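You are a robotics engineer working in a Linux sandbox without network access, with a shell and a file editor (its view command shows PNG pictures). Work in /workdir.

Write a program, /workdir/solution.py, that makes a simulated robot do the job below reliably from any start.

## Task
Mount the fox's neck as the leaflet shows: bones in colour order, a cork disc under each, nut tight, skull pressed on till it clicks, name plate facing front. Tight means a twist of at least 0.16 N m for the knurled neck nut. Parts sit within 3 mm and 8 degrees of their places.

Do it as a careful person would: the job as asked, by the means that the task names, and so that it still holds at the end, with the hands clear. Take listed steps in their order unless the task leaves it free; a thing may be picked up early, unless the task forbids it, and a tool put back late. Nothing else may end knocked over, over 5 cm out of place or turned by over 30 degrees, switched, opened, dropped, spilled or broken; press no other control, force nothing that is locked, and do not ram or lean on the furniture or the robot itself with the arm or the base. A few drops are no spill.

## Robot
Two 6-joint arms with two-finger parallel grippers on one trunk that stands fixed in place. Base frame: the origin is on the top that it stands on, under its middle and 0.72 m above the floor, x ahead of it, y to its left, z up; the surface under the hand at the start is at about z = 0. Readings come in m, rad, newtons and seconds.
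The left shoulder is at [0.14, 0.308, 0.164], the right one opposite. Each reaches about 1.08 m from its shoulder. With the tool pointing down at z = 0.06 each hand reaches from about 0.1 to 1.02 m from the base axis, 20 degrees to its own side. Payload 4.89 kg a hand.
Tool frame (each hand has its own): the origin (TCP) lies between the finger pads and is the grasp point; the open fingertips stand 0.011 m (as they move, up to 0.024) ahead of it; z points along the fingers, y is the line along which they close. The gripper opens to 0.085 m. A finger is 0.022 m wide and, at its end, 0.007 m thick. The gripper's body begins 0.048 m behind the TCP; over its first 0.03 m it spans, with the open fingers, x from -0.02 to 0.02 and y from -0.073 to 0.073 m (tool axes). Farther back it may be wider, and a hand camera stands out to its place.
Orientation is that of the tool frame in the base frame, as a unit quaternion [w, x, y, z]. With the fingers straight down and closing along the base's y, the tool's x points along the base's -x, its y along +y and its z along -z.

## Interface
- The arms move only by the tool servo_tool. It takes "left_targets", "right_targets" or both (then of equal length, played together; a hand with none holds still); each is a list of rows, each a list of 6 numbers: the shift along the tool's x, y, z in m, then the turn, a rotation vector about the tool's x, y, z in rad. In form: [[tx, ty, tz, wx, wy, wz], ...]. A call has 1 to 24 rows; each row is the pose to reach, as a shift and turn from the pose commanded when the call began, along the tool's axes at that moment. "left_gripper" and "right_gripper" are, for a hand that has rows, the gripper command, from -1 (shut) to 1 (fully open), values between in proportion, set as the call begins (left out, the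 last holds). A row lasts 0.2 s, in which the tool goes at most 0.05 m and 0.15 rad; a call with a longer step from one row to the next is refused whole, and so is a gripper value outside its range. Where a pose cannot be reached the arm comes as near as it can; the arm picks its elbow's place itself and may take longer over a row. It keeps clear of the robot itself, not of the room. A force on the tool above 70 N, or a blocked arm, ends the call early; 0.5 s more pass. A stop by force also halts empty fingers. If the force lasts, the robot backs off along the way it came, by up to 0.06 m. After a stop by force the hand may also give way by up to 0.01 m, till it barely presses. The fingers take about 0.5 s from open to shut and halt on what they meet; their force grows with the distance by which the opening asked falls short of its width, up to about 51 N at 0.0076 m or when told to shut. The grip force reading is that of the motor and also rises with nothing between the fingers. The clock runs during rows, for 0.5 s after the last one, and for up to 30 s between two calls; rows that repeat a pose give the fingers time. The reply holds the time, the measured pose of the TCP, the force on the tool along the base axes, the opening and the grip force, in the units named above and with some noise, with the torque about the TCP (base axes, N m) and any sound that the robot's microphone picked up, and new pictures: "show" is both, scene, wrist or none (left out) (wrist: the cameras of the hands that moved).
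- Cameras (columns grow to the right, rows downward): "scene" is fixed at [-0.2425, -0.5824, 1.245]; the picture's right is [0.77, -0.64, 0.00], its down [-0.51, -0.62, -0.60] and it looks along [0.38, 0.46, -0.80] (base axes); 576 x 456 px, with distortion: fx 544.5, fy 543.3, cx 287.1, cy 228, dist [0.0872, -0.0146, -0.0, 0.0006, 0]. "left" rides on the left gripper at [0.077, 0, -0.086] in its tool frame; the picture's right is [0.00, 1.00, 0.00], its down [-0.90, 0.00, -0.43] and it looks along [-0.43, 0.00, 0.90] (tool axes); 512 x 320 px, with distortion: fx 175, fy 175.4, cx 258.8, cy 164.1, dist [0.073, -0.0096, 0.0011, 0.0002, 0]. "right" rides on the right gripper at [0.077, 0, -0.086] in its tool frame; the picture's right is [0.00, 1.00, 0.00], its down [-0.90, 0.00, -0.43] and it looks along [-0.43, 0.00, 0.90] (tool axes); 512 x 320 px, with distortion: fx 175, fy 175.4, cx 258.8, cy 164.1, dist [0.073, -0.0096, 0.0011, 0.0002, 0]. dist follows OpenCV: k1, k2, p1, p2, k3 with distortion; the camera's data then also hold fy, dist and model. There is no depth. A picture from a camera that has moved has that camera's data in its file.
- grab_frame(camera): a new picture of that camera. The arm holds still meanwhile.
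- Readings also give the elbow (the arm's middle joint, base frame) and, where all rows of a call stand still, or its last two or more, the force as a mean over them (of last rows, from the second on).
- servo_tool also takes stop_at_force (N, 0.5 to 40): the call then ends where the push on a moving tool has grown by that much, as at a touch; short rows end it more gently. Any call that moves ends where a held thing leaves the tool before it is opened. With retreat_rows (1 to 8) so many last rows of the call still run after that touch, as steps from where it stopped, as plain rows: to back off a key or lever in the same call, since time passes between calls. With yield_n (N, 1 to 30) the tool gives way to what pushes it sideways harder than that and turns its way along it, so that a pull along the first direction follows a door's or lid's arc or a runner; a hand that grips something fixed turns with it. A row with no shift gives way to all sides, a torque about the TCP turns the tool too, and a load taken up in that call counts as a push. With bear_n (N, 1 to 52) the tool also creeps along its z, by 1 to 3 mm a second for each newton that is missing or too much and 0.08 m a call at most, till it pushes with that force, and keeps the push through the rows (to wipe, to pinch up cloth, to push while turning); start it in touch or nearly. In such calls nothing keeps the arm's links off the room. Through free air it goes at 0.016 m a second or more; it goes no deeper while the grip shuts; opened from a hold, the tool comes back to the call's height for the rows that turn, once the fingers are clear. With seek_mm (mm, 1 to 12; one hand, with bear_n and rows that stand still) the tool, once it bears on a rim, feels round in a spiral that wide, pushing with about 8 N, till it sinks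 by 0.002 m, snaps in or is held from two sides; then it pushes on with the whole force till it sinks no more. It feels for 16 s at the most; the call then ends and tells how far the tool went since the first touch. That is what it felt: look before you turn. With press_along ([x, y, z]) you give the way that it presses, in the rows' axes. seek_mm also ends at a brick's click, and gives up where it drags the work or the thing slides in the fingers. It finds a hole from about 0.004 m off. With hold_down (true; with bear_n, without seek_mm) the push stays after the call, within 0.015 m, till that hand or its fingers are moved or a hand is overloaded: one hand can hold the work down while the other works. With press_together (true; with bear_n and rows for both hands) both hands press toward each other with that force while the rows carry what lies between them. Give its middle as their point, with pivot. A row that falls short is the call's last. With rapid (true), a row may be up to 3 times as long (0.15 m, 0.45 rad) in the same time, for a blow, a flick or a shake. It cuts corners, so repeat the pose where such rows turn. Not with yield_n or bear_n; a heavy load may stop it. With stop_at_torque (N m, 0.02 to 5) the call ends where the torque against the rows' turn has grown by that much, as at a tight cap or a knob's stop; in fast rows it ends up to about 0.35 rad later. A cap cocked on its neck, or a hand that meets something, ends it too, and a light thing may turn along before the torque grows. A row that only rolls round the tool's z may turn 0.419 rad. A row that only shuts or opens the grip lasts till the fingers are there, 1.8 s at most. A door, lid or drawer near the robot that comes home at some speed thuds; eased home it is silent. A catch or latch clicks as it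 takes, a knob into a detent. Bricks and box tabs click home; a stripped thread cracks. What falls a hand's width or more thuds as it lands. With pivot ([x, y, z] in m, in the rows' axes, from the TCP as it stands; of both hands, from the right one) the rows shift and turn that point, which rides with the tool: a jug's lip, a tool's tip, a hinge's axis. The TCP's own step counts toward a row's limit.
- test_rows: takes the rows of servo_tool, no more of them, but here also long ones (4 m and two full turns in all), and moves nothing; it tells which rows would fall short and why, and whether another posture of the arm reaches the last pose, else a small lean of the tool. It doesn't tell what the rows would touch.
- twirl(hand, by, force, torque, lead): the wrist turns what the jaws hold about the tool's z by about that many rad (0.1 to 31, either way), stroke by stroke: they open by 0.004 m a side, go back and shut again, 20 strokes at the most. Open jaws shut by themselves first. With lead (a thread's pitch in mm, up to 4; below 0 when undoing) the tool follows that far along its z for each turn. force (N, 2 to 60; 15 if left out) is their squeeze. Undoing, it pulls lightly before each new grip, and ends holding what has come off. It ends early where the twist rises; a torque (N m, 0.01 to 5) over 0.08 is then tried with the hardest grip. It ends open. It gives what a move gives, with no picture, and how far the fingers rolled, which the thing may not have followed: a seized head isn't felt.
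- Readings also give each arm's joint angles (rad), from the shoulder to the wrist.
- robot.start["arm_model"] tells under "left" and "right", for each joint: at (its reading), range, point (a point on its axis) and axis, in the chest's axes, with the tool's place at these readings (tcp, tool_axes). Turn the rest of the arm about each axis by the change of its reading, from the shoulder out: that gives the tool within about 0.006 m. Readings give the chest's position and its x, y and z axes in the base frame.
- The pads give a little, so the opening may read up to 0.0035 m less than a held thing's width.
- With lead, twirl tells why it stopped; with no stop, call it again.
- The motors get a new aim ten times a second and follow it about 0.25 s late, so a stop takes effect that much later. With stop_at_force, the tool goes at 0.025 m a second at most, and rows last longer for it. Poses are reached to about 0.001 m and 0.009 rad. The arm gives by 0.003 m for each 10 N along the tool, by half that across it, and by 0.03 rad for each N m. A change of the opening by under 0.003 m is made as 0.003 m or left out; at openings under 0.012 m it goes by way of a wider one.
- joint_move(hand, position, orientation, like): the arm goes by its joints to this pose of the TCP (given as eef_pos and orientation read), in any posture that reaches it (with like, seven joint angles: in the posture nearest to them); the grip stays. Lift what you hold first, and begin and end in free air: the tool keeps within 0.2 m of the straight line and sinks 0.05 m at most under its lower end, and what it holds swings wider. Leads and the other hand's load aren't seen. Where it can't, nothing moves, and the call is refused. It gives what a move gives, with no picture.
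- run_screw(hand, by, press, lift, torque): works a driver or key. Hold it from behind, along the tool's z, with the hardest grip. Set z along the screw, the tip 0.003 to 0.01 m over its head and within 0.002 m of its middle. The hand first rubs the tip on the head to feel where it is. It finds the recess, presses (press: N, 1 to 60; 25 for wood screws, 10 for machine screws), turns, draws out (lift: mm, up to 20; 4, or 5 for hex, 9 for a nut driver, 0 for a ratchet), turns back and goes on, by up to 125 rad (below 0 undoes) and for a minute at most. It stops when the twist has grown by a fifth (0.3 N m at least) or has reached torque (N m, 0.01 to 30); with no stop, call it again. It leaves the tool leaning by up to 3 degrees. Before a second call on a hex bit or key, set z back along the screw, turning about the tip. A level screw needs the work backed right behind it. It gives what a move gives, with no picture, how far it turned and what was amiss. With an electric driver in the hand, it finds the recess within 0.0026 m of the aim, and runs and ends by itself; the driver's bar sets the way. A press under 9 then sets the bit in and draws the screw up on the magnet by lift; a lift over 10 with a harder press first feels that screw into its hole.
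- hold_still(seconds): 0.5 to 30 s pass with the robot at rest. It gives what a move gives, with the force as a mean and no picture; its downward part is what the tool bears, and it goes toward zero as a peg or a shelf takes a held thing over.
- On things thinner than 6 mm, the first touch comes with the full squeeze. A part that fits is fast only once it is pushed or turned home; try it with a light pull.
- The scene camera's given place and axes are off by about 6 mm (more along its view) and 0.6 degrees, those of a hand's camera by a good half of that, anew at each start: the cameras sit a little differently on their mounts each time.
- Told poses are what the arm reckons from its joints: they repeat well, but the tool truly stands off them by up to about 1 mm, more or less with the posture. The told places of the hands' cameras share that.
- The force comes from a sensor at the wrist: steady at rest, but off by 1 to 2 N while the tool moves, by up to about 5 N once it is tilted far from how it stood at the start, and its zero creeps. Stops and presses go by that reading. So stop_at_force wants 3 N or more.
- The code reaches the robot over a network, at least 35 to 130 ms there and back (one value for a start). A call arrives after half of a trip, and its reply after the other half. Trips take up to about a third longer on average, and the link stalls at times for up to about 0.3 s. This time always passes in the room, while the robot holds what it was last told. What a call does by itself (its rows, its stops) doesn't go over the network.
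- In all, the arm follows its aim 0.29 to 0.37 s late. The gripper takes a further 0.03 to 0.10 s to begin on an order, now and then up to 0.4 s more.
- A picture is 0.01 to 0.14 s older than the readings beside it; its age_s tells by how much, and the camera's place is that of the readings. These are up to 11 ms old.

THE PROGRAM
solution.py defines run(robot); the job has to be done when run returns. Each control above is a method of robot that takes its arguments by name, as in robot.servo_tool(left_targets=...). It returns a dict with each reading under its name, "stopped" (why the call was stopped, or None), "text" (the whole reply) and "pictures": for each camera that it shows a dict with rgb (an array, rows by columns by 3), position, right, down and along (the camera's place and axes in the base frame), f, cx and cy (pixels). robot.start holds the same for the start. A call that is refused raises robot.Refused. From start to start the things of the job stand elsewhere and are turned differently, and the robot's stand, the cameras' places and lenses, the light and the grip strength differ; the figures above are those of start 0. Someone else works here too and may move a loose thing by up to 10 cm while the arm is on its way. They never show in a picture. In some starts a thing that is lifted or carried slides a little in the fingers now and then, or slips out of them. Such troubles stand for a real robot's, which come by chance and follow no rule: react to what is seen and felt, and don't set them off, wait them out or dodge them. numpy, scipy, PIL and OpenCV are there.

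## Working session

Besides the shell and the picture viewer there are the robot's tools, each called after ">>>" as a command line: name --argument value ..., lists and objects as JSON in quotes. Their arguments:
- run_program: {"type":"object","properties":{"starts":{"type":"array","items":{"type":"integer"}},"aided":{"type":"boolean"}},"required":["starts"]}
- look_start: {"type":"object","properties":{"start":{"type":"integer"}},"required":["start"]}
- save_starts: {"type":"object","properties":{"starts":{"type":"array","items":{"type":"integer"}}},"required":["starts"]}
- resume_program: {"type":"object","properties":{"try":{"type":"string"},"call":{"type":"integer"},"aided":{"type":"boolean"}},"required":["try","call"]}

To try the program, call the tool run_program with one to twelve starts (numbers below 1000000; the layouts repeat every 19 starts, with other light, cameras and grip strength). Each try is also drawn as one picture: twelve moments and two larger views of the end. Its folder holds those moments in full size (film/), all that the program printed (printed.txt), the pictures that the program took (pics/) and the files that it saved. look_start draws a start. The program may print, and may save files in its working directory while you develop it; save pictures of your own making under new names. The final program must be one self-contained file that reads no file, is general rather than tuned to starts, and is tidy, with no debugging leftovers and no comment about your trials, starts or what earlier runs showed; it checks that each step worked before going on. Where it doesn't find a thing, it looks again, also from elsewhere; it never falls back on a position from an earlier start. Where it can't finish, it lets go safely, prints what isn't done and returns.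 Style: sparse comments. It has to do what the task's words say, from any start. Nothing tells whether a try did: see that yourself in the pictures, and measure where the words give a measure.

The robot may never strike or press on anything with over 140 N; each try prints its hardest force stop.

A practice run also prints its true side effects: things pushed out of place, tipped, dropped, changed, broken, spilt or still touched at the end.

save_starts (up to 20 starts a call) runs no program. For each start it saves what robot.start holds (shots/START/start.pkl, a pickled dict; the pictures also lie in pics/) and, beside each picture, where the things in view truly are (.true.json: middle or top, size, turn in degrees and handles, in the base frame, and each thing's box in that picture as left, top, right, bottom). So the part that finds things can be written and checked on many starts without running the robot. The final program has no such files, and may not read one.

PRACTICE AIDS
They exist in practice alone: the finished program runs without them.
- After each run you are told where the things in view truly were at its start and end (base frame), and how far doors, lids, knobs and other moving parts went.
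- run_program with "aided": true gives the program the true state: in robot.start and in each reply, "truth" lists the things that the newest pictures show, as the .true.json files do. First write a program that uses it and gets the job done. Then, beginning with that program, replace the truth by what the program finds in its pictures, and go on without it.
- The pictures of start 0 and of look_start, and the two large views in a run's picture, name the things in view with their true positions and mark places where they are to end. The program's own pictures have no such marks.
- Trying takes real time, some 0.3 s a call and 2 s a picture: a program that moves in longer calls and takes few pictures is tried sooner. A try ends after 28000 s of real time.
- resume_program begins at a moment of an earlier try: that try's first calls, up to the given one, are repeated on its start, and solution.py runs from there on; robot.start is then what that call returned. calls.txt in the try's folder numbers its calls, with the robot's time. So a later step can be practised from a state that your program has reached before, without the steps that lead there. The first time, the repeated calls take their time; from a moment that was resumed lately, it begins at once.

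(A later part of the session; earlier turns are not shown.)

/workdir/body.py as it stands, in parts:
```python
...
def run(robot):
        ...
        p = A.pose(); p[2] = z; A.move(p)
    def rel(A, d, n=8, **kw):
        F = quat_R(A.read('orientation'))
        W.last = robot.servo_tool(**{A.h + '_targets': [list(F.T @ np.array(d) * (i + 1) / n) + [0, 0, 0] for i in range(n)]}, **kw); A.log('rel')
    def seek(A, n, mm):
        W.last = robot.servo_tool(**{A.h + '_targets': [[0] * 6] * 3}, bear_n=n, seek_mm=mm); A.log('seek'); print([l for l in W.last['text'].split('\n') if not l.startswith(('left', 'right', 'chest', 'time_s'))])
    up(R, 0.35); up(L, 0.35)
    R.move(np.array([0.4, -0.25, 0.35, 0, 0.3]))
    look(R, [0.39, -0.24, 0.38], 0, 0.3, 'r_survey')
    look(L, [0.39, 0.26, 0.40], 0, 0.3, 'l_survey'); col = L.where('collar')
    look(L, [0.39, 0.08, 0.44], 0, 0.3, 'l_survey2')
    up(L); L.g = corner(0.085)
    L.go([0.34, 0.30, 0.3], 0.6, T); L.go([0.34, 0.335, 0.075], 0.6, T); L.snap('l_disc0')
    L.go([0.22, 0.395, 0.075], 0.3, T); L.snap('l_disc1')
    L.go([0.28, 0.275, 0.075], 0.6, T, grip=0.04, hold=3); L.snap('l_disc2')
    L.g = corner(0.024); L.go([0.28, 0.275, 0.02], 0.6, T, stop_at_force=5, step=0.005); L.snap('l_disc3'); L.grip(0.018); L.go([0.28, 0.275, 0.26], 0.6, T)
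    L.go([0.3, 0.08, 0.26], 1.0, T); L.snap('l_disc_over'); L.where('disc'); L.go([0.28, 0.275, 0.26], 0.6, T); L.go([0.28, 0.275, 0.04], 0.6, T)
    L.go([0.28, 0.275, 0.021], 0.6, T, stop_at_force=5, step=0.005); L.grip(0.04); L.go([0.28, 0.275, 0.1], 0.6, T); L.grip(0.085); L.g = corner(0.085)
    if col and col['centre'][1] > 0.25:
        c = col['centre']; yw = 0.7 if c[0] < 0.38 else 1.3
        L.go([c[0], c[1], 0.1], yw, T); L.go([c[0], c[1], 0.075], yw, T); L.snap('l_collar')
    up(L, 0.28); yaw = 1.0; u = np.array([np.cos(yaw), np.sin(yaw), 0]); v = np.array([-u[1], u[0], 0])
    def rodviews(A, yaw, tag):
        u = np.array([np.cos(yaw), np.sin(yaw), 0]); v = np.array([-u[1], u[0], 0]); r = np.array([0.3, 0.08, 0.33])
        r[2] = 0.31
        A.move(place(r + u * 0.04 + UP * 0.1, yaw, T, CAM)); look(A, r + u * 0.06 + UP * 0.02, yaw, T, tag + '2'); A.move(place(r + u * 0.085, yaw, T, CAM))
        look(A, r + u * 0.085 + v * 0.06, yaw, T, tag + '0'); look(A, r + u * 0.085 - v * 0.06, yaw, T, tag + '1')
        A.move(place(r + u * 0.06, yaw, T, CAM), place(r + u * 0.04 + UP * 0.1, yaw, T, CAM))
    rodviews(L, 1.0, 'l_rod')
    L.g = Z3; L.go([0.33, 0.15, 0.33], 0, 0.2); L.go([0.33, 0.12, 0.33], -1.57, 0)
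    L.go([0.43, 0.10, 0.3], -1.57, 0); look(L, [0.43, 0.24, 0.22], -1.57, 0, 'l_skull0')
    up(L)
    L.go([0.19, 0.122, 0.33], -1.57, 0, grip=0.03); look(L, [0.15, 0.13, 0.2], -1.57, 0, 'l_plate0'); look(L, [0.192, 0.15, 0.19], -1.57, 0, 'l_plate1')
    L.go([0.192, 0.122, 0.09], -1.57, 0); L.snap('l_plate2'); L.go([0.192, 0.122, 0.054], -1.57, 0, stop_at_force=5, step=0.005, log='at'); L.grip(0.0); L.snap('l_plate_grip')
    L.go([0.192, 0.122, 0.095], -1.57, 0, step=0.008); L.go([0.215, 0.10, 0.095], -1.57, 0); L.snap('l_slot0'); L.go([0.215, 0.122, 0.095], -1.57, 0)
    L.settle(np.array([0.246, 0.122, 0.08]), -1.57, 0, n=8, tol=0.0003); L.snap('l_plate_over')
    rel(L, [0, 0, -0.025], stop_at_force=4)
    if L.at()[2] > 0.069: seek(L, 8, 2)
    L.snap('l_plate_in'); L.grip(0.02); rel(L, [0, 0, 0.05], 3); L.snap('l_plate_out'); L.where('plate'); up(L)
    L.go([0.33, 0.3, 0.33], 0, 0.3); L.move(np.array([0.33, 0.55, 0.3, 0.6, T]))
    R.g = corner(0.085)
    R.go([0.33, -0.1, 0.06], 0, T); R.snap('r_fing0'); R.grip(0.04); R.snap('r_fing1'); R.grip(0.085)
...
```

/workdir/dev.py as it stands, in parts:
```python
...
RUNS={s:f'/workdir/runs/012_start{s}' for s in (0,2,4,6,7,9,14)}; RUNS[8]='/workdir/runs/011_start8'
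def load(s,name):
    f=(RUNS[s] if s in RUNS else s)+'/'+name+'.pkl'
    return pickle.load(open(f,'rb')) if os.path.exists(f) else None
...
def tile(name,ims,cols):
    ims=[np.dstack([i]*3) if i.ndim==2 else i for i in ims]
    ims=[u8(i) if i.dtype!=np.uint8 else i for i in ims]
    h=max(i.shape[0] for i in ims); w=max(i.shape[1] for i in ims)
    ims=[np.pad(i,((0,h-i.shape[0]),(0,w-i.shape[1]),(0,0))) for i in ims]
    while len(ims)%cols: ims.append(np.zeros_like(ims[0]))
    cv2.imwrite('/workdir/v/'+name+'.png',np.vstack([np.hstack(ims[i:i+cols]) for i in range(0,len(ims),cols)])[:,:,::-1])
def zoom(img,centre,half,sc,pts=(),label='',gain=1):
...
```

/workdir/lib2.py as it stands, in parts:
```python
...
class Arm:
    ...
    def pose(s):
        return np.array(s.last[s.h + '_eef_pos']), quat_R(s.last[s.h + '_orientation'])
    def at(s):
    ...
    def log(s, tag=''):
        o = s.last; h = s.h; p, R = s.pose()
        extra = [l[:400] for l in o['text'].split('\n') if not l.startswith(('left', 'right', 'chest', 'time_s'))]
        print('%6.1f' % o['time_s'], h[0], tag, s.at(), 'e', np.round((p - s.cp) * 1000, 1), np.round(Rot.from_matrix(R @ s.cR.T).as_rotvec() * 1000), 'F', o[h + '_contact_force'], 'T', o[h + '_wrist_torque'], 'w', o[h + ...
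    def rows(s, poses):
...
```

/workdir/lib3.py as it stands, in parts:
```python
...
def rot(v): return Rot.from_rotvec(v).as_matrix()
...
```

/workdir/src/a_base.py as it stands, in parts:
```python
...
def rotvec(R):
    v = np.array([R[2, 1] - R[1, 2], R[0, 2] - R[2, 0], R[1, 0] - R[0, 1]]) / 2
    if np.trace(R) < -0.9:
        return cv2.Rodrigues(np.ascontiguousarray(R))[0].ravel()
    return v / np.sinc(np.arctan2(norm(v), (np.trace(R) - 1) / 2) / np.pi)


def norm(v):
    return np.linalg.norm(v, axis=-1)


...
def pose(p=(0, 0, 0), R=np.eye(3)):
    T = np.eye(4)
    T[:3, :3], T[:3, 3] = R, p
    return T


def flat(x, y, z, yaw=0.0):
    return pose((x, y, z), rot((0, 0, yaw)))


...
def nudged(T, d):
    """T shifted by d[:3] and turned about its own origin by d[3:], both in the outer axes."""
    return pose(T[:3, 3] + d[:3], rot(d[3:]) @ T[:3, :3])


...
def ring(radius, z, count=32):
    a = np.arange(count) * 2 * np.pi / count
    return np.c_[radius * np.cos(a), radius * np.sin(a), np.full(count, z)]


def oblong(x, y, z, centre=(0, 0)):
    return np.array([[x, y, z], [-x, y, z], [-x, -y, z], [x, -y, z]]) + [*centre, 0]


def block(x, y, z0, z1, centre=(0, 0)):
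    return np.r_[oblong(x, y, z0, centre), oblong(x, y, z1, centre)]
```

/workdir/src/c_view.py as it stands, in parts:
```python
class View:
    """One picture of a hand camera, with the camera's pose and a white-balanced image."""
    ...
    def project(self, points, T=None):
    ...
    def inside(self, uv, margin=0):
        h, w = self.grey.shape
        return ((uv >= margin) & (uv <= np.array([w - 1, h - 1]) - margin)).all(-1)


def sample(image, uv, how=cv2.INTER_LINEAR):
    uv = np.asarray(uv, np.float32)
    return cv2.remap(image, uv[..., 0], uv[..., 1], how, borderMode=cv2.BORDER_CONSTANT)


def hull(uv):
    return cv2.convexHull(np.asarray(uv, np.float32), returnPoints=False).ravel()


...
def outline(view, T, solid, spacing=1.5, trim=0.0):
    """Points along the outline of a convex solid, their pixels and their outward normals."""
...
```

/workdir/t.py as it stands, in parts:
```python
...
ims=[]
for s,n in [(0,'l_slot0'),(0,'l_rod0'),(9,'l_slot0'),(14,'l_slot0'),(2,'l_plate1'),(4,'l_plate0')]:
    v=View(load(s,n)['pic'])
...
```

View /workdir/v/a.png

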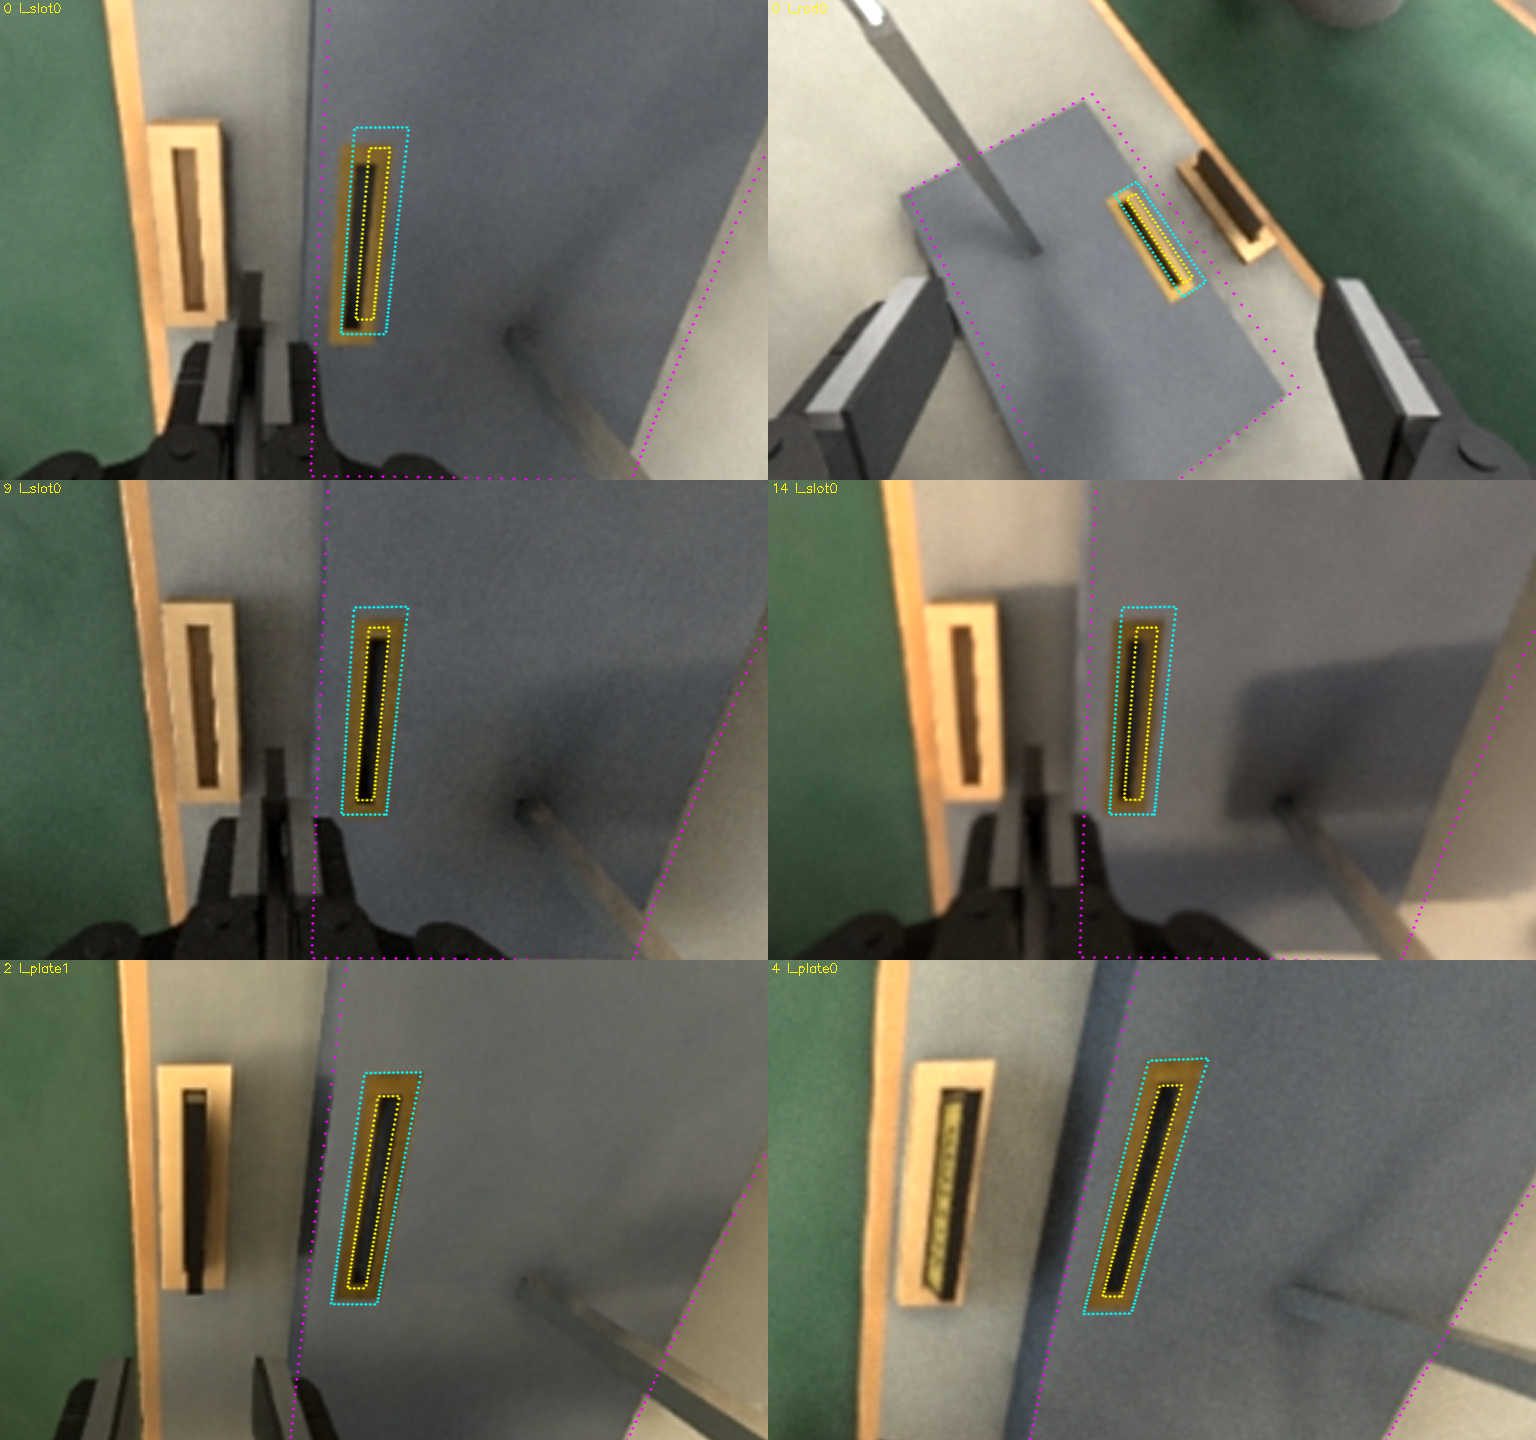

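```bash
cd /workdir && cat > refcal.py <<'E'
from dev import *
from scipy.spatial.transform import Rotation as Rot
def tool(d):
    h=d['hand']; q=d['last'][h+'_orientation']
    return pose(d['last'][h+'_eef_pos'],Rot.from_quat([q[1],q[2],q[3],q[0]]).as_matrix())
def tip(w): return 0.011 + np.sqrt(0.0575 ** 2 - (w / 2 - 0.0056) ** 2) - 0.044
def hand_solids(w):
    t=tip(w); out=[block(0.03,0.04,-0.08,-0.046)]
    for s in (1,-1):
        out.append(block(0.011,0.0035,t-0.0375,t,(0,s*(w/2+0.0035))))
        out.append(np.r_[oblong(0.014,0.008,t-0.014,(0,s*(w/2+0.008))),oblong(0.016,0.016,t-0.036,(0,s*(w/2+0.016)))])
        out.append(np.r_[oblong(0.018,0.02,t-0.036,(0,s*(w/2+0.016))),oblong(0.02,0.025,-0.075,(0,s*0.04))])
    return out
def handmask(v,d,grow=5):
    m=np.zeros(v.grey.shape,np.uint8)
    for so in hand_solids(d['last'][d['hand']+'_gripper_width']):
        uv=v.project(put(tool(d),so)); cv2.fillConvexPoly(m,np.round(uv[hull(uv)]).astype(np.int32),1)
    return cv2.dilate(m,np.ones((2*grow+1,)*2,np.uint8))
P=flat(0.29,0.11,0.033)
DISCS=[(x,y) for x in (.22,.28,.34) for y in (.275,.335,.395)][:-1]
def prep(s,n):
    d=load(s,n); v=View(d['pic']); v.d=d; v.name=n; v.warm=v.rgb[...,0]-v.rgb[...,2]; v.mask=handmask(v,d); return v
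def feats(v,g):
    f=[]
    if 'disc' not in v.name:
        f+=[(v.warm,oblong(.0075+g[0],.0345+g[1],g[4],(-.044,0)),1,1),(v.warm,oblong(.0029+g[2],.02875+g[3],g[4],(-.044,0)),-1,1)]
    if 'disc' in v.name or v.name=='l_survey':
        for c in DISCS:
            if v.name=='l_disc_over': continue
            f.append((v.warm,np.r_[ring(.012+g[5],.018),ring(.012+g[5],.022)]+[*c,0]-P[:3,3],1,0.5))
    return f
def edges_of(vs,camT,geo=lambda x:np.zeros(6)):
    def edges(x):
        out=[]
        for i,v in enumerate(vs):
            v.T=camT(x,i,v)
            for im,so,sg,w in feats(v,geo(x)):
                if not v.inside(v.project(put(P,so.mean(0))),-30): continue
                pts,uv,n=outline(v,P,so,1.5,1.5 if len(so)<9 else 0)
                ok=v.inside(uv,4); ok[ok]=sample(v.mask,uv[ok][None],0)[0]==0 if ok.any() else []
                out.append((im,uv[ok],n[ok]*sg,w,lambda x,i=i,v=v,p=put(P,pts[ok]):v.project(p,camT(x,i,v))))
        return out
    return edges
def fixT(x): return pose(x[:3],rot(x[3:6]))
NAMES=dict(l=['l_survey','l_survey2','l_rod0','l_rod1','l_rod2','l_disc_over','l_disc0','l_disc1','l_disc2','l_plate0','l_plate1','l_plate2','l_slot0'],r=['r_survey','r_rod0','r_rod1','r_rod2','r_rodb0','r_rodb1','r_rodb2'])
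if __name__=='__main__':
  res={}
  for h in 'lr':
    for s in RUNS:
        vs=[prep(s,n) for n in NAMES[h] if n!='l_disc_over']
        far=[v for v in vs if 'survey' in v.name or 'rod' in v.name]
        sp=[.004]*3+[.006]*3
        x,sh=fit(edges_of(far,lambda x,i,v:v.told@fixT(x)),sp,[3,3,2,2])
        x,sh=fit(edges_of(vs,lambda x,i,v:v.told@fixT(x)),sp,[3,3,2,1.5,1.5],x)
        res[h,s]=x
        e=[]
        for v in vs:
            y,sh1=fit(edges_of([v],lambda y,i,v:nudged(v.told@fixT(x),np.r_[y,0,0,0])),[.002,.002,0.000001],[1.5,1.5]); e.append('%s %.1f,%.1f'%(v.name[2:],y[0]*1e3,y[1]*1e3))
        print(h,s,x[:3]*1e3,np.degrees(x[3:]),'%.2f'%sh,'|'.join(e))
  pickle.dump(res,open('refcal.pkl','wb'))
E
time python3 refcal.py
```

```text
l 0 [ 3.23 -4.23 -1.51] [-0.05  0.23 -0.52] 0.86 survey 0.1,-0.1|survey2 -0.1,-0.4|rod0 -0.3,0.7|rod1 0.2,0.1|rod2 -0.1,0.4|disc0 -0.3,0.2|disc1 -0.1,0.2|disc2 -0.5,0.2|plate0 0.0,-0.0|plate1 -0.1,0.1|plate2 0.2,0.1|slot0 0.0,-0.1
l 2 [-1.96 -0.47 -1.08] [-0.23  0.22  0.3 ] 0.87 survey -0.0,0.3|survey2 0.0,0.5|rod0 -0.2,0.9|rod1 0.4,0.5|rod2 0.1,1.1|disc0 -0.2,0.5|disc1 0.0,0.1|disc2 -0.1,0.2|plate0 -0.0,-0.2|plate1 0.0,0.1|plate2 -0.0,0.0|slot0 -0.0,0.1
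l 4 [ 0.22 -1.22 -0.11] [-0.42 -0.02  0.25] 0.91 survey -0.2,0.2|survey2 0.3,0.2|rod0 0.0,0.4|rod1 1.2,-0.2|rod2 -0.2,-0.1|disc0 0.2,0.1|disc1 0.1,0.3|disc2 0.1,-0.1|plate0 -0.0,0.1|plate1 0.1,0.0|plate2 -0.1,0.1|slot0 0.1,0.2
l 6 [-0.11  0.1   1.76] [-0.49  0.11  0.09] 0.92 survey 0.1,-0.0|survey2 0.4,0.2|rod0 -0.1,-0.5|rod1 0.8,-0.7|rod2 -0.2,-1.1|disc0 0.1,-0.5|disc1 0.0,-0.0|disc2 0.2,-0.8|plate0 0.0,-0.0|plate1 -0.2,0.1|plate2 0.1,-0.1|slot0 0.2,0.0
l 7 [-2.55 -0.67 -1.78] [-0.2  -0.08 -0.19] 0.91 survey 0.0,0.3|survey2 -0.2,-0.1|rod0 -0.1,0.4|rod1 0.6,-0.1|rod2 -0.1,0.1|disc0 -0.0,-0.0|disc1 -0.1,0.1|disc2 -0.3,-0.2|plate0 -0.0,-0.1|plate1 0.0,0.2|plate2 0.0,-0.4|slot0 -0.0,-0.0
l 9 [-0.9  -2.49 -3.61] [-0.08  0.09 -0.12] 0.91 survey -0.3,0.6|survey2 0.2,0.8|rod0 -0.0,0.4|rod1 0.2,-0.0|rod2 -0.3,0.1|disc0 0.1,0.3|disc1 0.3,-0.1|disc2 -0.2,-0.0|plate0 -0.1,0.0|plate1 0.1,0.0|plate2 -0.1,0.1|slot0 0.0,0.0
l 14 [-0.46 -2.5  -7.38] [-0.23  0.54  0.06] 0.93 survey -0.1,0.3|survey2 -0.2,0.2|rod0 -0.0,0.8|rod1 0.3,0.0|rod2 -0.0,0.3|disc0 0.0,0.2|disc1 -0.1,0.5|disc2 0.1,0.1|plate0 -0.0,-0.1|plate1 -0.1,0.1|plate2 -0.1,0.5|slot0 0.1,0.3
l 8 [ 3.08 -0.38  7.49] [-0.05  0.16 -0.03] 0.92 survey 0.0,0.1|survey2 -0.5,-0.1|rod0 -0.2,0.4|rod1 -0.2,0.3|rod2 -0.2,0.2|disc0 -0.2,-0.0|disc1 0.1,-0.2|disc2 -0.0,-0.3|plate0 -0.0,-0.2|plate1 -0.1,0.0|plate2 0.1,0.1|slot0 0.1,0.0
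r 0 [ 0.25  0.45 -1.61] [ 0.03  0.16 -0.1 ] 0.78 survey -0.0,-0.1|rod0 0.3,0.1|rod1 -0.0,-0.5|rod2 -0.1,-0.0|rodb0 -0.3,-0.0|rodb1 0.5,0.1|rodb2 0.1,-0.3
r 2 [2.19 1.74 3.58] [-0.15  0.01  0.01] 0.76 survey 0.0,0.0|rod0 0.0,-0.1|rod1 -0.3,0.3|rod2 -0.2,0.2|rodb0 0.0,0.0|rodb1 -0.3,0.2|rodb2 -0.0,-0.1
r 4 [-0.96 -2.91 -0.67] [ 0.16 -0.07  0.12] 0.68 survey 0.1,0.5|rod0 -0.3,-0.7|rod1 0.0,0.0|rod2 0.4,-0.3|rodb0 -0.2,-0.0|rodb1 -1.1,-0.3|rodb2 -0.0,0.1
r 6 [-1.75  4.35 -1.54] [ 0.17  0.5  -0.09] 0.76 survey -0.2,0.2|rod0 0.3,0.3|rod1 -0.2,-0.7|rod2 0.8,0.1|rodb0 -0.1,0.1|rodb1 0.6,-0.6|rodb2 1.3,-0.4
r 7 [-0.14  1.83 -1.99] [-0.09 -0.1  -0.29] 0.71 survey 0.0,-0.1|rod0 -0.3,-0.6|rod1 -0.0,-0.1|rod2 0.1,0.0|rodb0 -0.3,-0.0|rodb1 -0.7,-1.0|rodb2 0.5,-0.5
r 9 [-3.4   2.45 -3.26] [0.11 0.11 0.01] 0.85 survey -0.1,0.1|rod0 0.0,0.6|rod1 0.0,0.2|rod2 0.8,-0.1|rodb0 -0.3,-0.2|rodb1 0.2,-0.0|rodb2 1.1,-0.0
r 14 [-2.88  0.69  6.41] [ 0.18  0.25 -0.28] 0.74 survey -0.1,-0.3|rod0 0.7,0.8|rod1 0.0,0.0|rod2 0.1,-0.1|rodb0 -0.0,0.0|rodb1 0.6,-0.2|rodb2 1.7,-0.2
r 8 [0.64 0.29 2.41] [-0.04  0.11  0.28] 0.79 survey 0.0,-0.1|rod0 -0.2,0.0|rod1 -0.7,0.5|rod2 0.5,0.6|rodb0 -0.3,0.4|rodb1 0.0,-0.2|rodb2 0.9,-0.0
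real	0m3.000s
user	0m2.975s
sys	0m0.152s
```

```bash
cd /workdir && cat > t.py <<'E'
from refcal import *
cal=pickle.load(open('refcal.pkl','rb'))
ims=[]
for s,n in [(0,'r_fing0'),(14,'r_fing0'),(8,'r_fing1'),(8,'l_disc0'),(14,'l_disc2'),(2,'l_plate2')]:
    v=prep(s,n); v.T=v.told@fixT(cal[n[0],s]); w=v.d['last'][v.d['hand']+'_gripper_width']
    pts=[outline(v,tool(v.d),so,2)[1] for so in hand_solids(w)]
    ims.append(zoom(v.rgb,(258,240),(128,64),6,pts,f'{s} {n} {w}',1.6))
tile('a',ims[:3],1); tile('b',ims[3:],1)
E
python3 t.py
```

```text
(no output)
```

View /workdir/v/a.png

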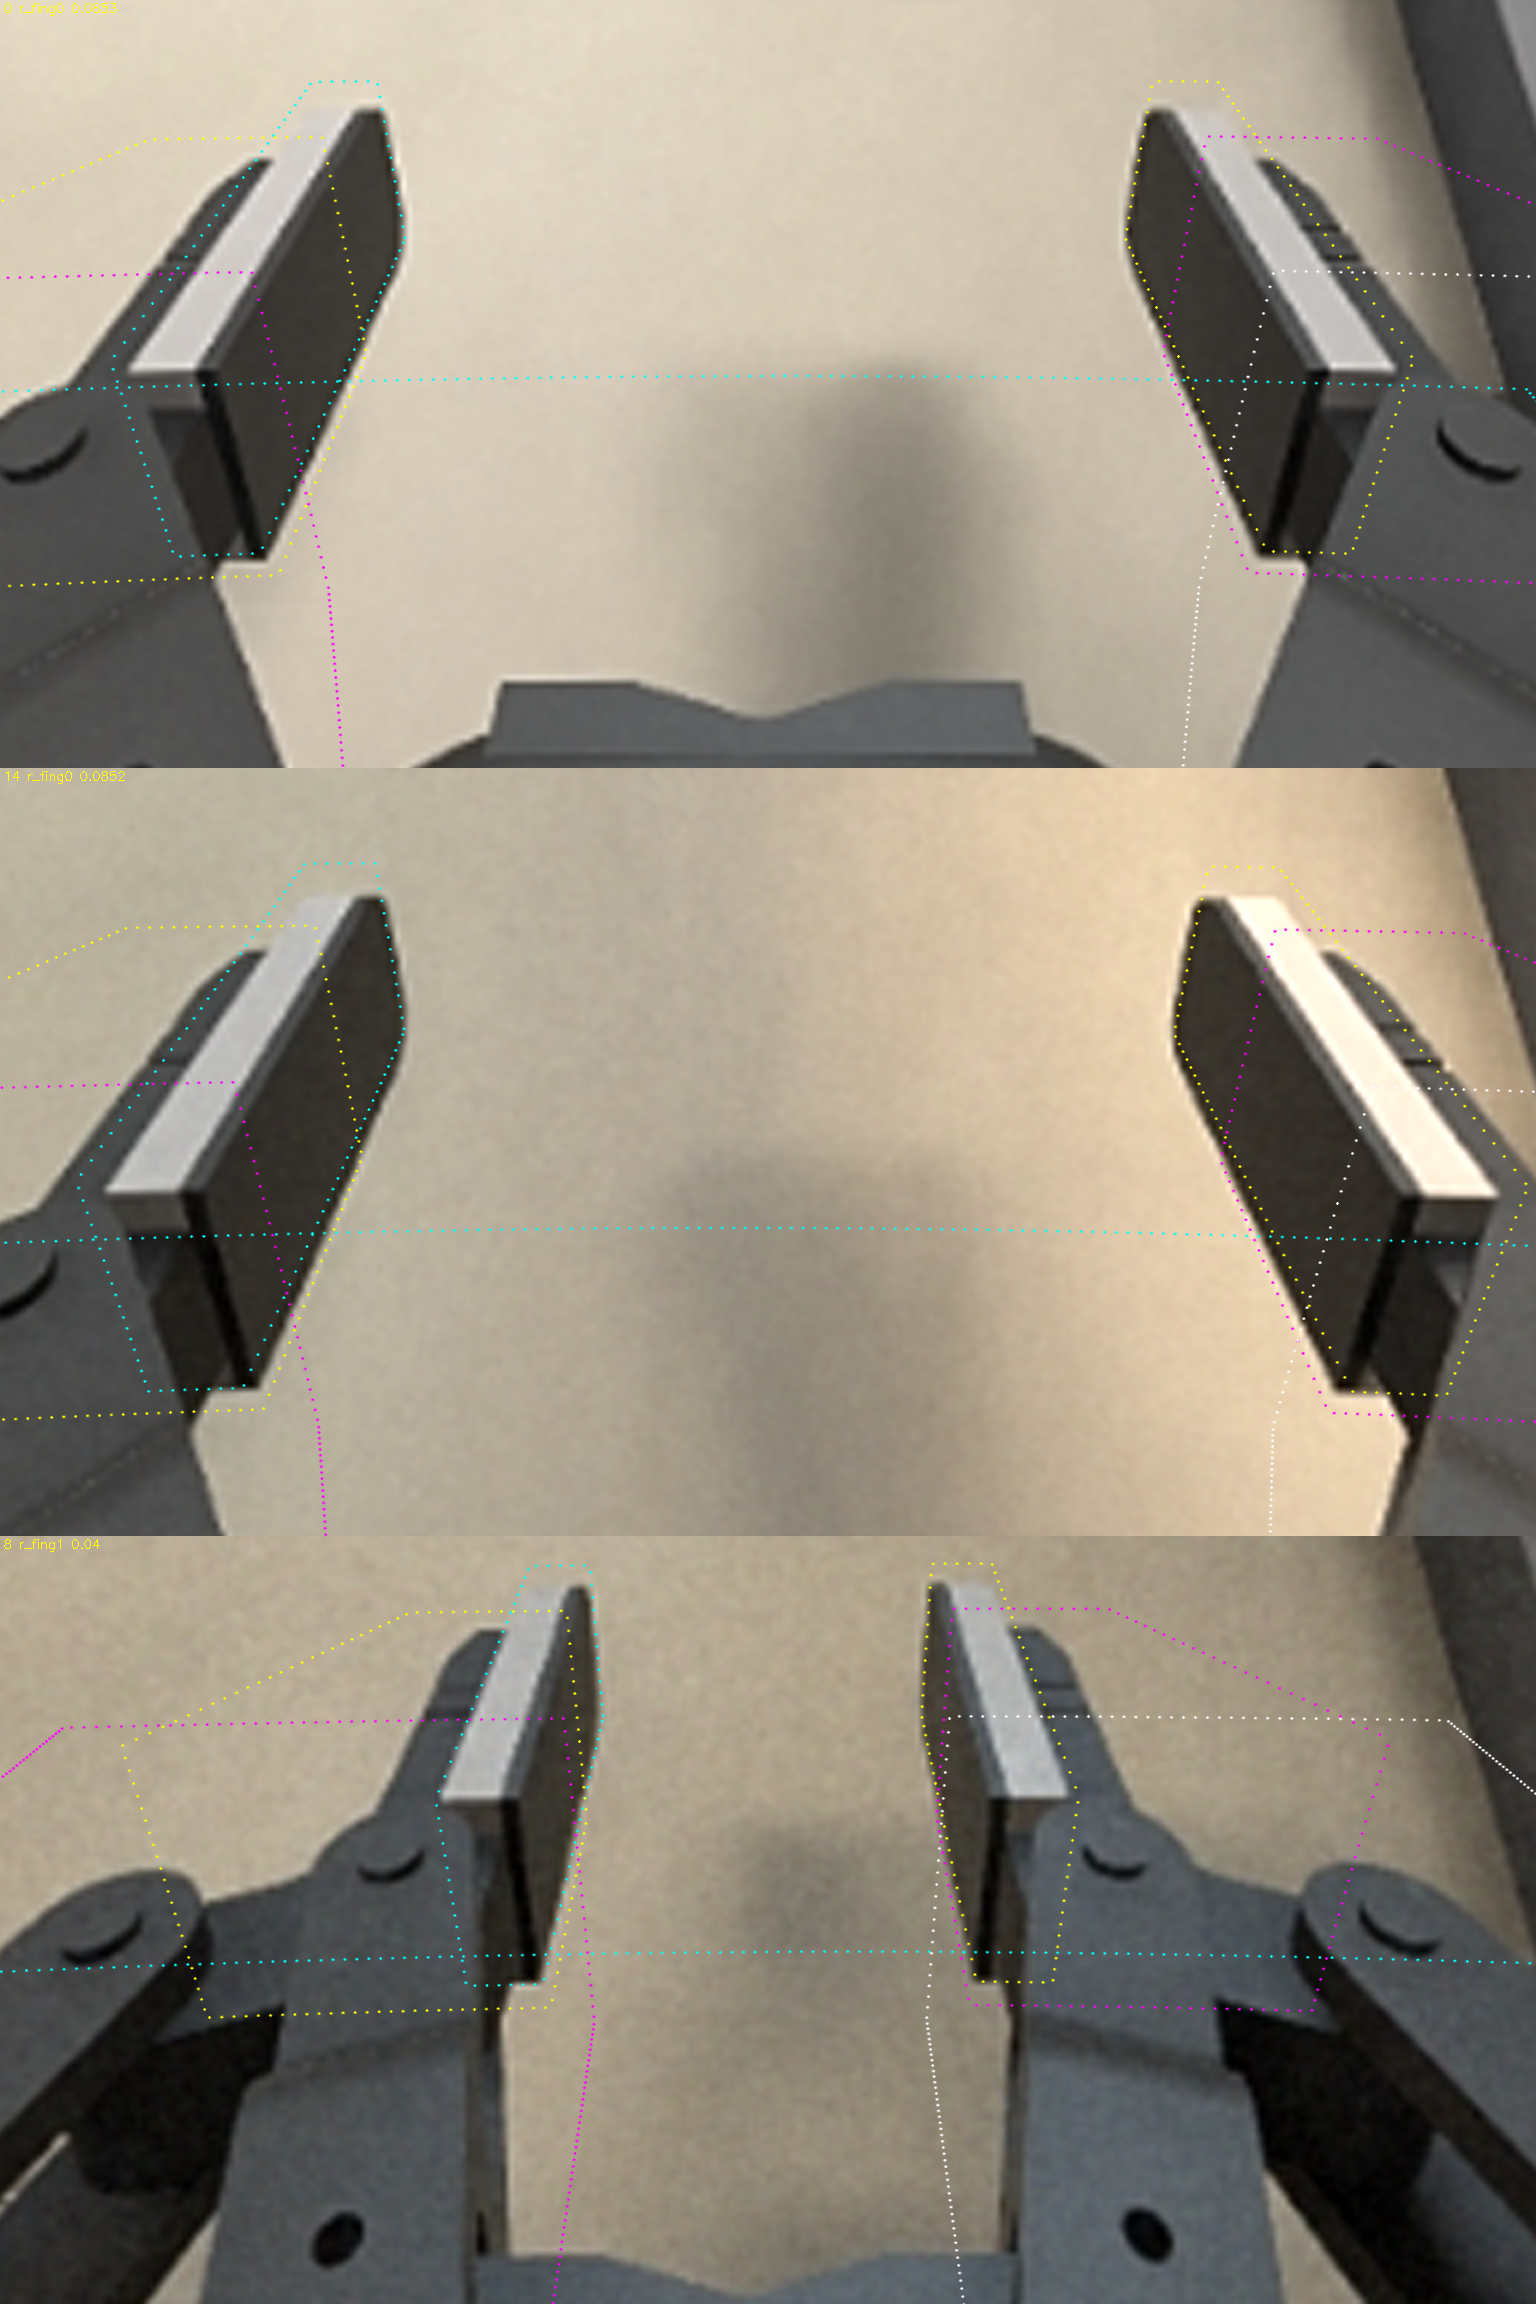

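```bash
cd /workdir && cat > t.py <<'E'
from refcal import *
cal=pickle.load(open('refcal.pkl','rb'))
G0=np.array([0.0425,-0.011,0.009,-0.0265,0.0175,-0.048])
def fsol(g): return [block((0.011-g[1])/2,.0035,g[3],g[2],((0.011+g[1])/2,s*(g[0]+.0035))) for s in (1,-1)]+[block(g[4],.0165,-.06,g[5])]
def segs(g):
    out=[]
    for s in (1,-1):
        for a,b,n in [((.008,g[0],g[2]),(-.008,g[0],g[2]),12),((g[1],g[0],.005),(g[1],g[0],-.024),30),((g[1],g[0]+.001,g[3]),(g[1],g[0]+.0035,g[3]),4),((g[4],.0145,g[5]),(g[4],.009,g[5]),8)]:
            a,b=np.array(a)*[1,s,1],np.array(b)*[1,s,1]
            out.append((np.linspace(a,b,n),np.tile((b-a)*s*(-1 if n==8 else 1),(n,1))))
    return np.concatenate([o[0] for o in out]),np.concatenate([o[1] for o in out])
def fedges(vs,camT,geo):
    def edges(x):
        out=[]
        for v in vs:
            Tt=v.told@inv(v.intool)
            f=lambda x,v=v,Tt=Tt:v.project(put(Tt,segs(geo(x))[0]),camT(x,v))
            p,t=segs(geo(x)); uv=f(x); d=v.project(put(Tt,p+t*.01),camT(x,v))-uv; n=np.c_[d[:,1],-d[:,0]]/norm(d)[:,None]
            v.n=n; v.uv=uv
            out.append((-v.grey,uv,n,1/len(vs),f))
        return out
    return edges
def views(h,s):
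    vs=[prep(s,n) for n in (['r_fing0','r_survey','r_rod0','r_rod1','r_rod2','r_rodb0','r_nut'] if h=='r' else ['l_survey','l_survey2','l_disc0','l_disc1','l_rod0','l_rod1','l_rod2'])]
    for v in vs: v.intool=inv(tool(v.d))@v.told
    return vs
if __name__=='__main__':
  gs=[]
  for h in 'lr':
    for s in RUNS:
        vs=views(h,s)
        if s==0: print(np.array([np.r_[v.intool[:3,3]*1e3,np.degrees(rotvec(v.intool[:3,:3]))] for v in vs]))
        g,sh=fit(fedges(vs,lambda x,v:v.told@fixT(cal[h,s]),lambda x:G0+x),[.003,.003,.003,.003,0,.004],[5,4,2,1.5,1.5]); print(h,s,(G0+g)*1e3,sh); gs.append(G0+g)
  print(np.median(gs[:8],0)*1e3,np.median(gs,0)*1e3)
  v=vs[0]; tile('a',[zoom(v.rgb,(258,240),(128,64),6,[v.uv,v.uv+v.n*2],'',1.6)],1)
E
python3 t.py; cp t.py fing.py
```

```text
[[ 76.2    0.4  -86.91 -20.02 -19.96  88.45]
 [ 76.49   0.3  -86.51 -20.01 -19.98  88.42]
 [ 76.21   0.3  -86.74 -20.   -19.95  88.39]
 [ 76.48   0.23 -86.8  -20.07 -19.86  88.41]
 [ 76.44   0.51 -86.76 -19.97 -19.9   88.43]
 [ 76.32   0.11 -86.62 -20.1  -19.85  88.39]
 [ 76.43   0.32 -86.71 -20.04 -20.01  88.34]]
l 0 [ 41.85 -13.38   6.27 -25.81  17.5  -47.09] 0.38756613756613756
l 2 [ 40.97 -10.27  10.64 -26.89  17.5  -49.45] 0.48412698412698413
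l 4 [ 42.35 -13.33   6.3  -25.71  17.5  -48.76] 0.3187830687830688
l 6 [ 42.23 -13.29   6.82 -26.34  17.5  -48.95] 0.33994708994708994
l 7 [ 41.13  -9.97  10.69 -27.55  17.5  -48.75] 0.6190476190476191
l 9 [ 41.17 -10.16  10.82 -27.41  17.5  -48.09] 0.42063492063492064
l 14 [ 40.06 -12.33   9.62 -27.91  17.5  -48.57] 0.167989417989418
l 8 [ 42.09 -12.64   7.29 -25.75  17.5  -47.75] 0.376984126984127
[[ 75.86   0.13 -85.72 -20.01 -19.88  88.45]
 [ 76.25   0.37 -85.74 -20.02 -19.94  88.4 ]
 [ 76.07  -0.01 -85.59 -20.1  -19.92  88.33]
 [ 76.03   0.31 -85.82 -20.06 -19.97  88.32]
 [ 75.85  -0.01 -85.56 -20.05 -19.87  88.4 ]
 [ 76.03   0.5  -85.19 -19.91 -19.93  88.43]
 [ 76.2    0.49 -85.6  -20.01 -19.88  88.43]]
r 0 [ 41.87 -13.55   6.8  -26.27  17.5  -48.06] 0.6746031746031746
r 2 [ 41.95 -13.7    6.3  -26.26  17.5  -48.56] 0.41534391534391535
r 4 [ 43.12 -12.19   8.32 -27.74  17.5  -47.39] 0.2804232804232804
r 6 [ 44.41 -10.92   7.29 -25.15  17.5  -48.37] 0.11243386243386243
r 7 [ 44.25 -12.19   7.82 -27.62  17.5  -48.18] 0.4351851851851852
r 9 [ 42.65 -11.8    8.97 -27.26  17.5  -48.41] 0.36772486772486773
r 14 [ 41.43 -13.45   7.04 -26.48  17.5  -47.73] 0.6150793650793651
r 8 [ 40.92 -10.61  10.34 -27.42  17.5  -47.78] 0.4298941798941799
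[ 41.51 -12.49   8.46 -26.61  17.5  -48.66] [ 41.91 -12.26   7.56 -26.68  17.5  -48.28]
```

View /workdir/v/a.png

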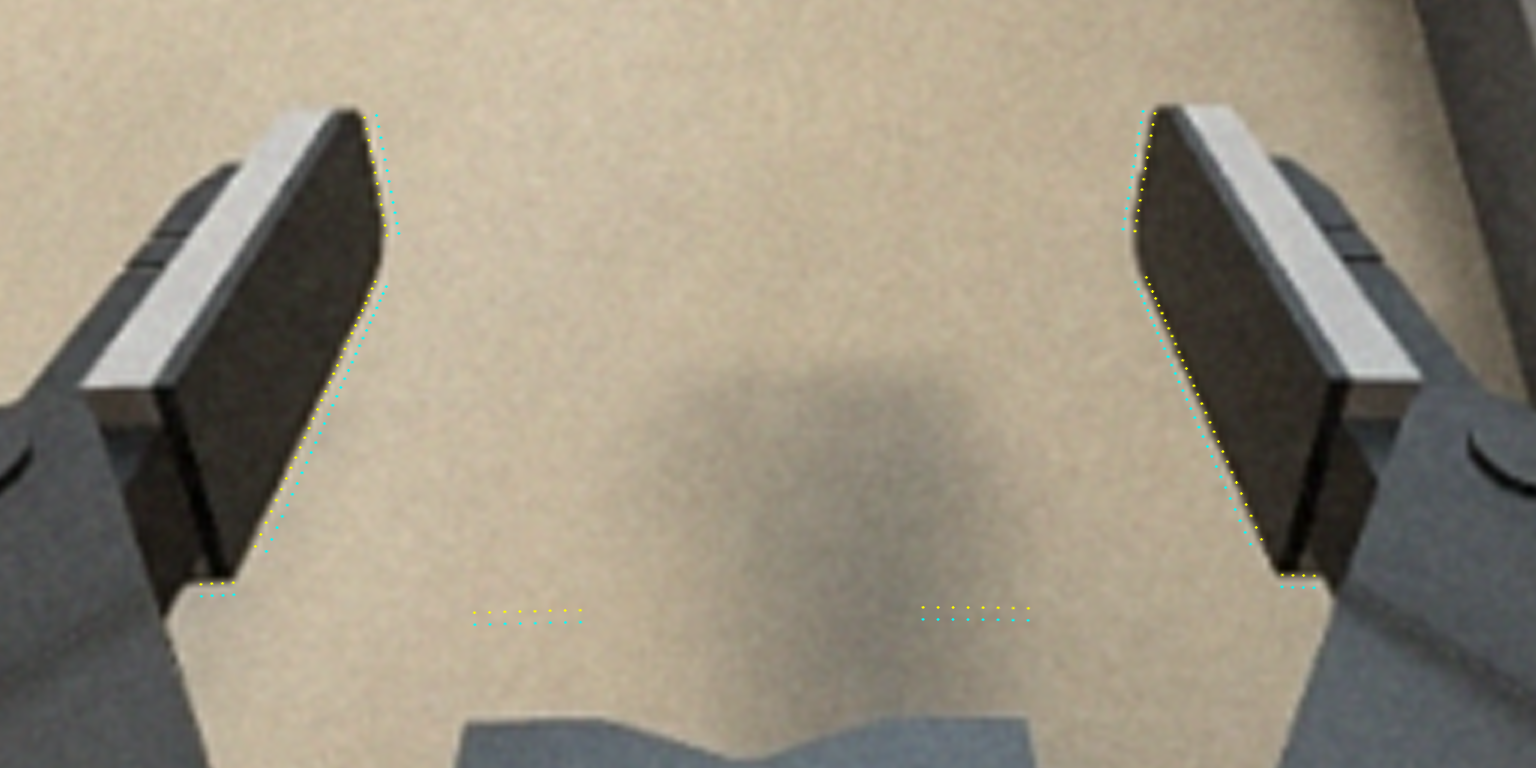

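```bash
cd /workdir && sed -i 's/,((g\[4\],.0145,g\[5\]),(g\[4\],.009,g\[5\]),8)\]/]/' fing.py && cat > t.py <<'E'
from fing import *
import fing
gs=[]
G0[:]=[0.0426,-0.012,0.008,-0.0265,0,0]
for h in 'lr':
    for s in RUNS:
        vs=views(h,s)
        g,sh=fit(fedges(vs,lambda x,v:nudged(v.told@fixT(cal[h,s]),np.r_[(v.told@inv(v.intool))[:3,1]*x[4],0,0,0]),lambda x:G0+x),[0,.003,.003,.003,.002,0],[5,4,2,1.5,1.5]); print(h,s,(G0+g)*1e3,sh); gs.append(G0+g)
print(np.median(gs[:8],0)*1e3,np.median(gs[8:],0)*1e3,np.std(gs,0)*1e3)
G=np.median(gs[:8],0); G[4]=0
for h in 'lr':
    for s in RUNS:
        vs=views(h,s); c=cal[h,s]; out=[]
        for sub in (vs,vs[:1],vs[1:2],vs[4:5]):
            x,sh=fit(fedges(sub,lambda x,v:v.told@fixT(np.r_[x,c[3:]]),lambda x:G),[.004]*3,[9,7,5,3,2,1.5]); out.append('%s %.2f'%((x-c[:3])*1e3,sh))
        print(h,s,*out)
E
python3 t.py
```

```text
l 0 [ 42.6  -13.72   6.87 -25.51   0.61   0.  ] 0.5527950310559007
l 2 [ 42.6  -13.29   7.68 -24.91   0.11   0.  ] 0.5745341614906833
l 4 [ 42.6  -13.61   6.51 -25.56  -0.26   0.  ] 0.39906832298136646
l 6 [ 42.6  -13.22   6.13 -26.57  -0.6    0.  ] 0.5341614906832298
l 7 [ 42.6  -12.98   7.42 -25.66  -0.2    0.  ] 0.717391304347826
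l 9 [ 42.6  -13.07   6.94 -25.47  -0.15   0.  ] 0.4549689440993789
l 14 [ 42.6  -14.69   7.9  -26.3    0.07   0.  ] 0.13819875776397517
l 8 [ 42.6  -13.61   7.38 -25.12  -0.15   0.  ] 0.43478260869565216
r 0 [ 42.6  -15.01   8.24 -25.29  -0.06   0.  ] 0.7732919254658385
r 2 [ 42.6  -15.     7.04 -25.44   0.23   0.  ] 0.48757763975155277
r 4 [ 42.6  -12.89   5.88 -27.39  -0.9    0.  ] 0.4922360248447205
r 6 [ 42.6  -12.99   6.97 -26.64  -1.5    0.  ] 0.15062111801242237
r 7 [ 42.6  -12.64   4.34 -27.76   1.82   0.  ] 0.4254658385093168
r 9 [ 42.6  -13.61   6.54 -26.48  -0.87   0.  ] 0.4503105590062112
r 14 [ 42.6  -15.77   9.21 -25.09  -0.09   0.  ] 0.6537267080745341
r 8 [ 42.6  -14.27   8.33 -25.05   0.38   0.  ] 0.5807453416149069
[ 42.6  -13.45   7.16 -25.53  -0.15   0.  ] [ 42.6  -13.94   7.01 -25.96  -0.08   0.  ] [0.   0.89 1.1  0.84 0.71 0.  ]
l 0 [-4.85  8.34  7.1 ] 0.34 [-4.71  4.31  1.33] 0.25 [-3.61 -2.15 -0.74] 0.47 [-4.02  1.41  5.92] 0.29
l 2 [1.58 2.13 2.79] 0.48 [ 3.05  1.24 -0.64] 0.30 [2.05 0.19 5.73] 0.29 [1.92 1.62 4.73] 0.46
l 4 [-0.51 -2.53  0.2 ] 0.25 [-0.45 -1.97  1.76] 0.26 [ 2.43 -7.23 -5.48] 0.11 [-1.8  -3.42 -0.1 ] 0.41
l 6 [-0.56 -2.94 -0.07] 0.30 [ 3.07  0.9  -1.15] 0.20 [-1.82 -1.46 -1.83] 0.43 [-0.98 -2.49  0.79] 0.39
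l 7 [-0.2  0.4  0.2] 0.70 [ 2.56 -8.82 -6.26] 0.36 [ 1.51 -4.73 -0.91] 0.24 [-0.83 -1.83  2.8 ] 0.43
l 9 [1.52 2.6  3.8 ] 0.35 [ 0.07 -0.91  3.38] 0.55 [ 4.92 -0.63  4.3 ] 0.17 [1.55 2.73 4.2 ] 0.39
l 14 [-1.42 -1.45 15.8 ] 0.14 [-0.82 -8.1   0.72] 0.11 [ 1.69 -7.57  2.48] 0.16 [-0.55  7.52 14.23] 0.11
l 8 [ -2.4   -1.   -10.28] 0.33 [ -4.64  -3.68 -15.28] 0.24 [ -3.6   -2.19 -12.25] 0.41 [ -1.73  -5.72 -13.78] 0.28
r 0 [-0.04 -1.36 -1.1 ] 0.73 [-1.15  0.14  1.58] 0.80 [-1.5   0.05  2.  ] 0.60 [ 1.6  -3.21 -4.27] 0.29
r 2 [-0.62 -2.72 -3.05] 0.40 [-4.32 -3.69 -1.47] 0.30 [-2.1   0.15  2.32] 0.35 [ 1.3  -4.77 -7.95] 0.22
r 4 [1.95 1.53 0.66] 0.38 [0.83 1.61 6.57] 0.51 [2.46 0.77 1.34] 0.45 [1.04 0.49 6.03] 0.38
r 6 [ 2.72 -8.49 -1.87] 0.14 [1.19 2.   7.02] 0.12 [ 0.38 -2.61 13.04] 0.11 [ 2.82 -6.71 -5.81] 0.17
r 7 [ 0.49 -5.84 -0.47] 0.31 [0.27 0.86 9.49] 0.42 [0.14 3.24 6.64] 0.33 [ -0.16  -9.69 -11.87] 0.22
r 9 [3.5  0.6  6.99] 0.42 [3.39 1.53 4.8 ] 0.46 [ 3.62 -1.05 11.44] 0.45 [ 6.02 -1.62  1.05] 0.12
r 14 [-0.09 -1.12 -3.4 ] 0.65 [ 1.18  0.09 -0.12] 0.76 [-0.13 -1.75 -2.34] 0.64 [  2.89  -2.78 -10.66] 0.15
r 8 [ 0.43 -0.64 -1.09] 0.59 [ 0.27 -0.15 -1.44] 0.78 [-0.74  1.05  2.13] 0.51 [ 2.31 -2.23 -6.24] 0.23
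```

```bash
cd /workdir && cat > t2.py <<'E'
from fing import *
G=np.array([0.0426,-0.0134,0.0072,-0.0255,0,0]); ims=[]
for h,s,i in [('r',6,0),('r',6,1),('l',14,0),('l',14,2),('l',8,0),('r',7,0)]:
    v=views(h,s)[i]
    fedges([v],lambda x,v:v.told@fixT(cal[h,s]),lambda x:G)(np.zeros(3))
    ims.append(zoom(v.rgb,(258,240),(128,64),3,[v.uv],f'{h}{s} {v.name}',1.6))
tile('a',ims,2)
E
python3 t2.py
```

```text
(no output)
```

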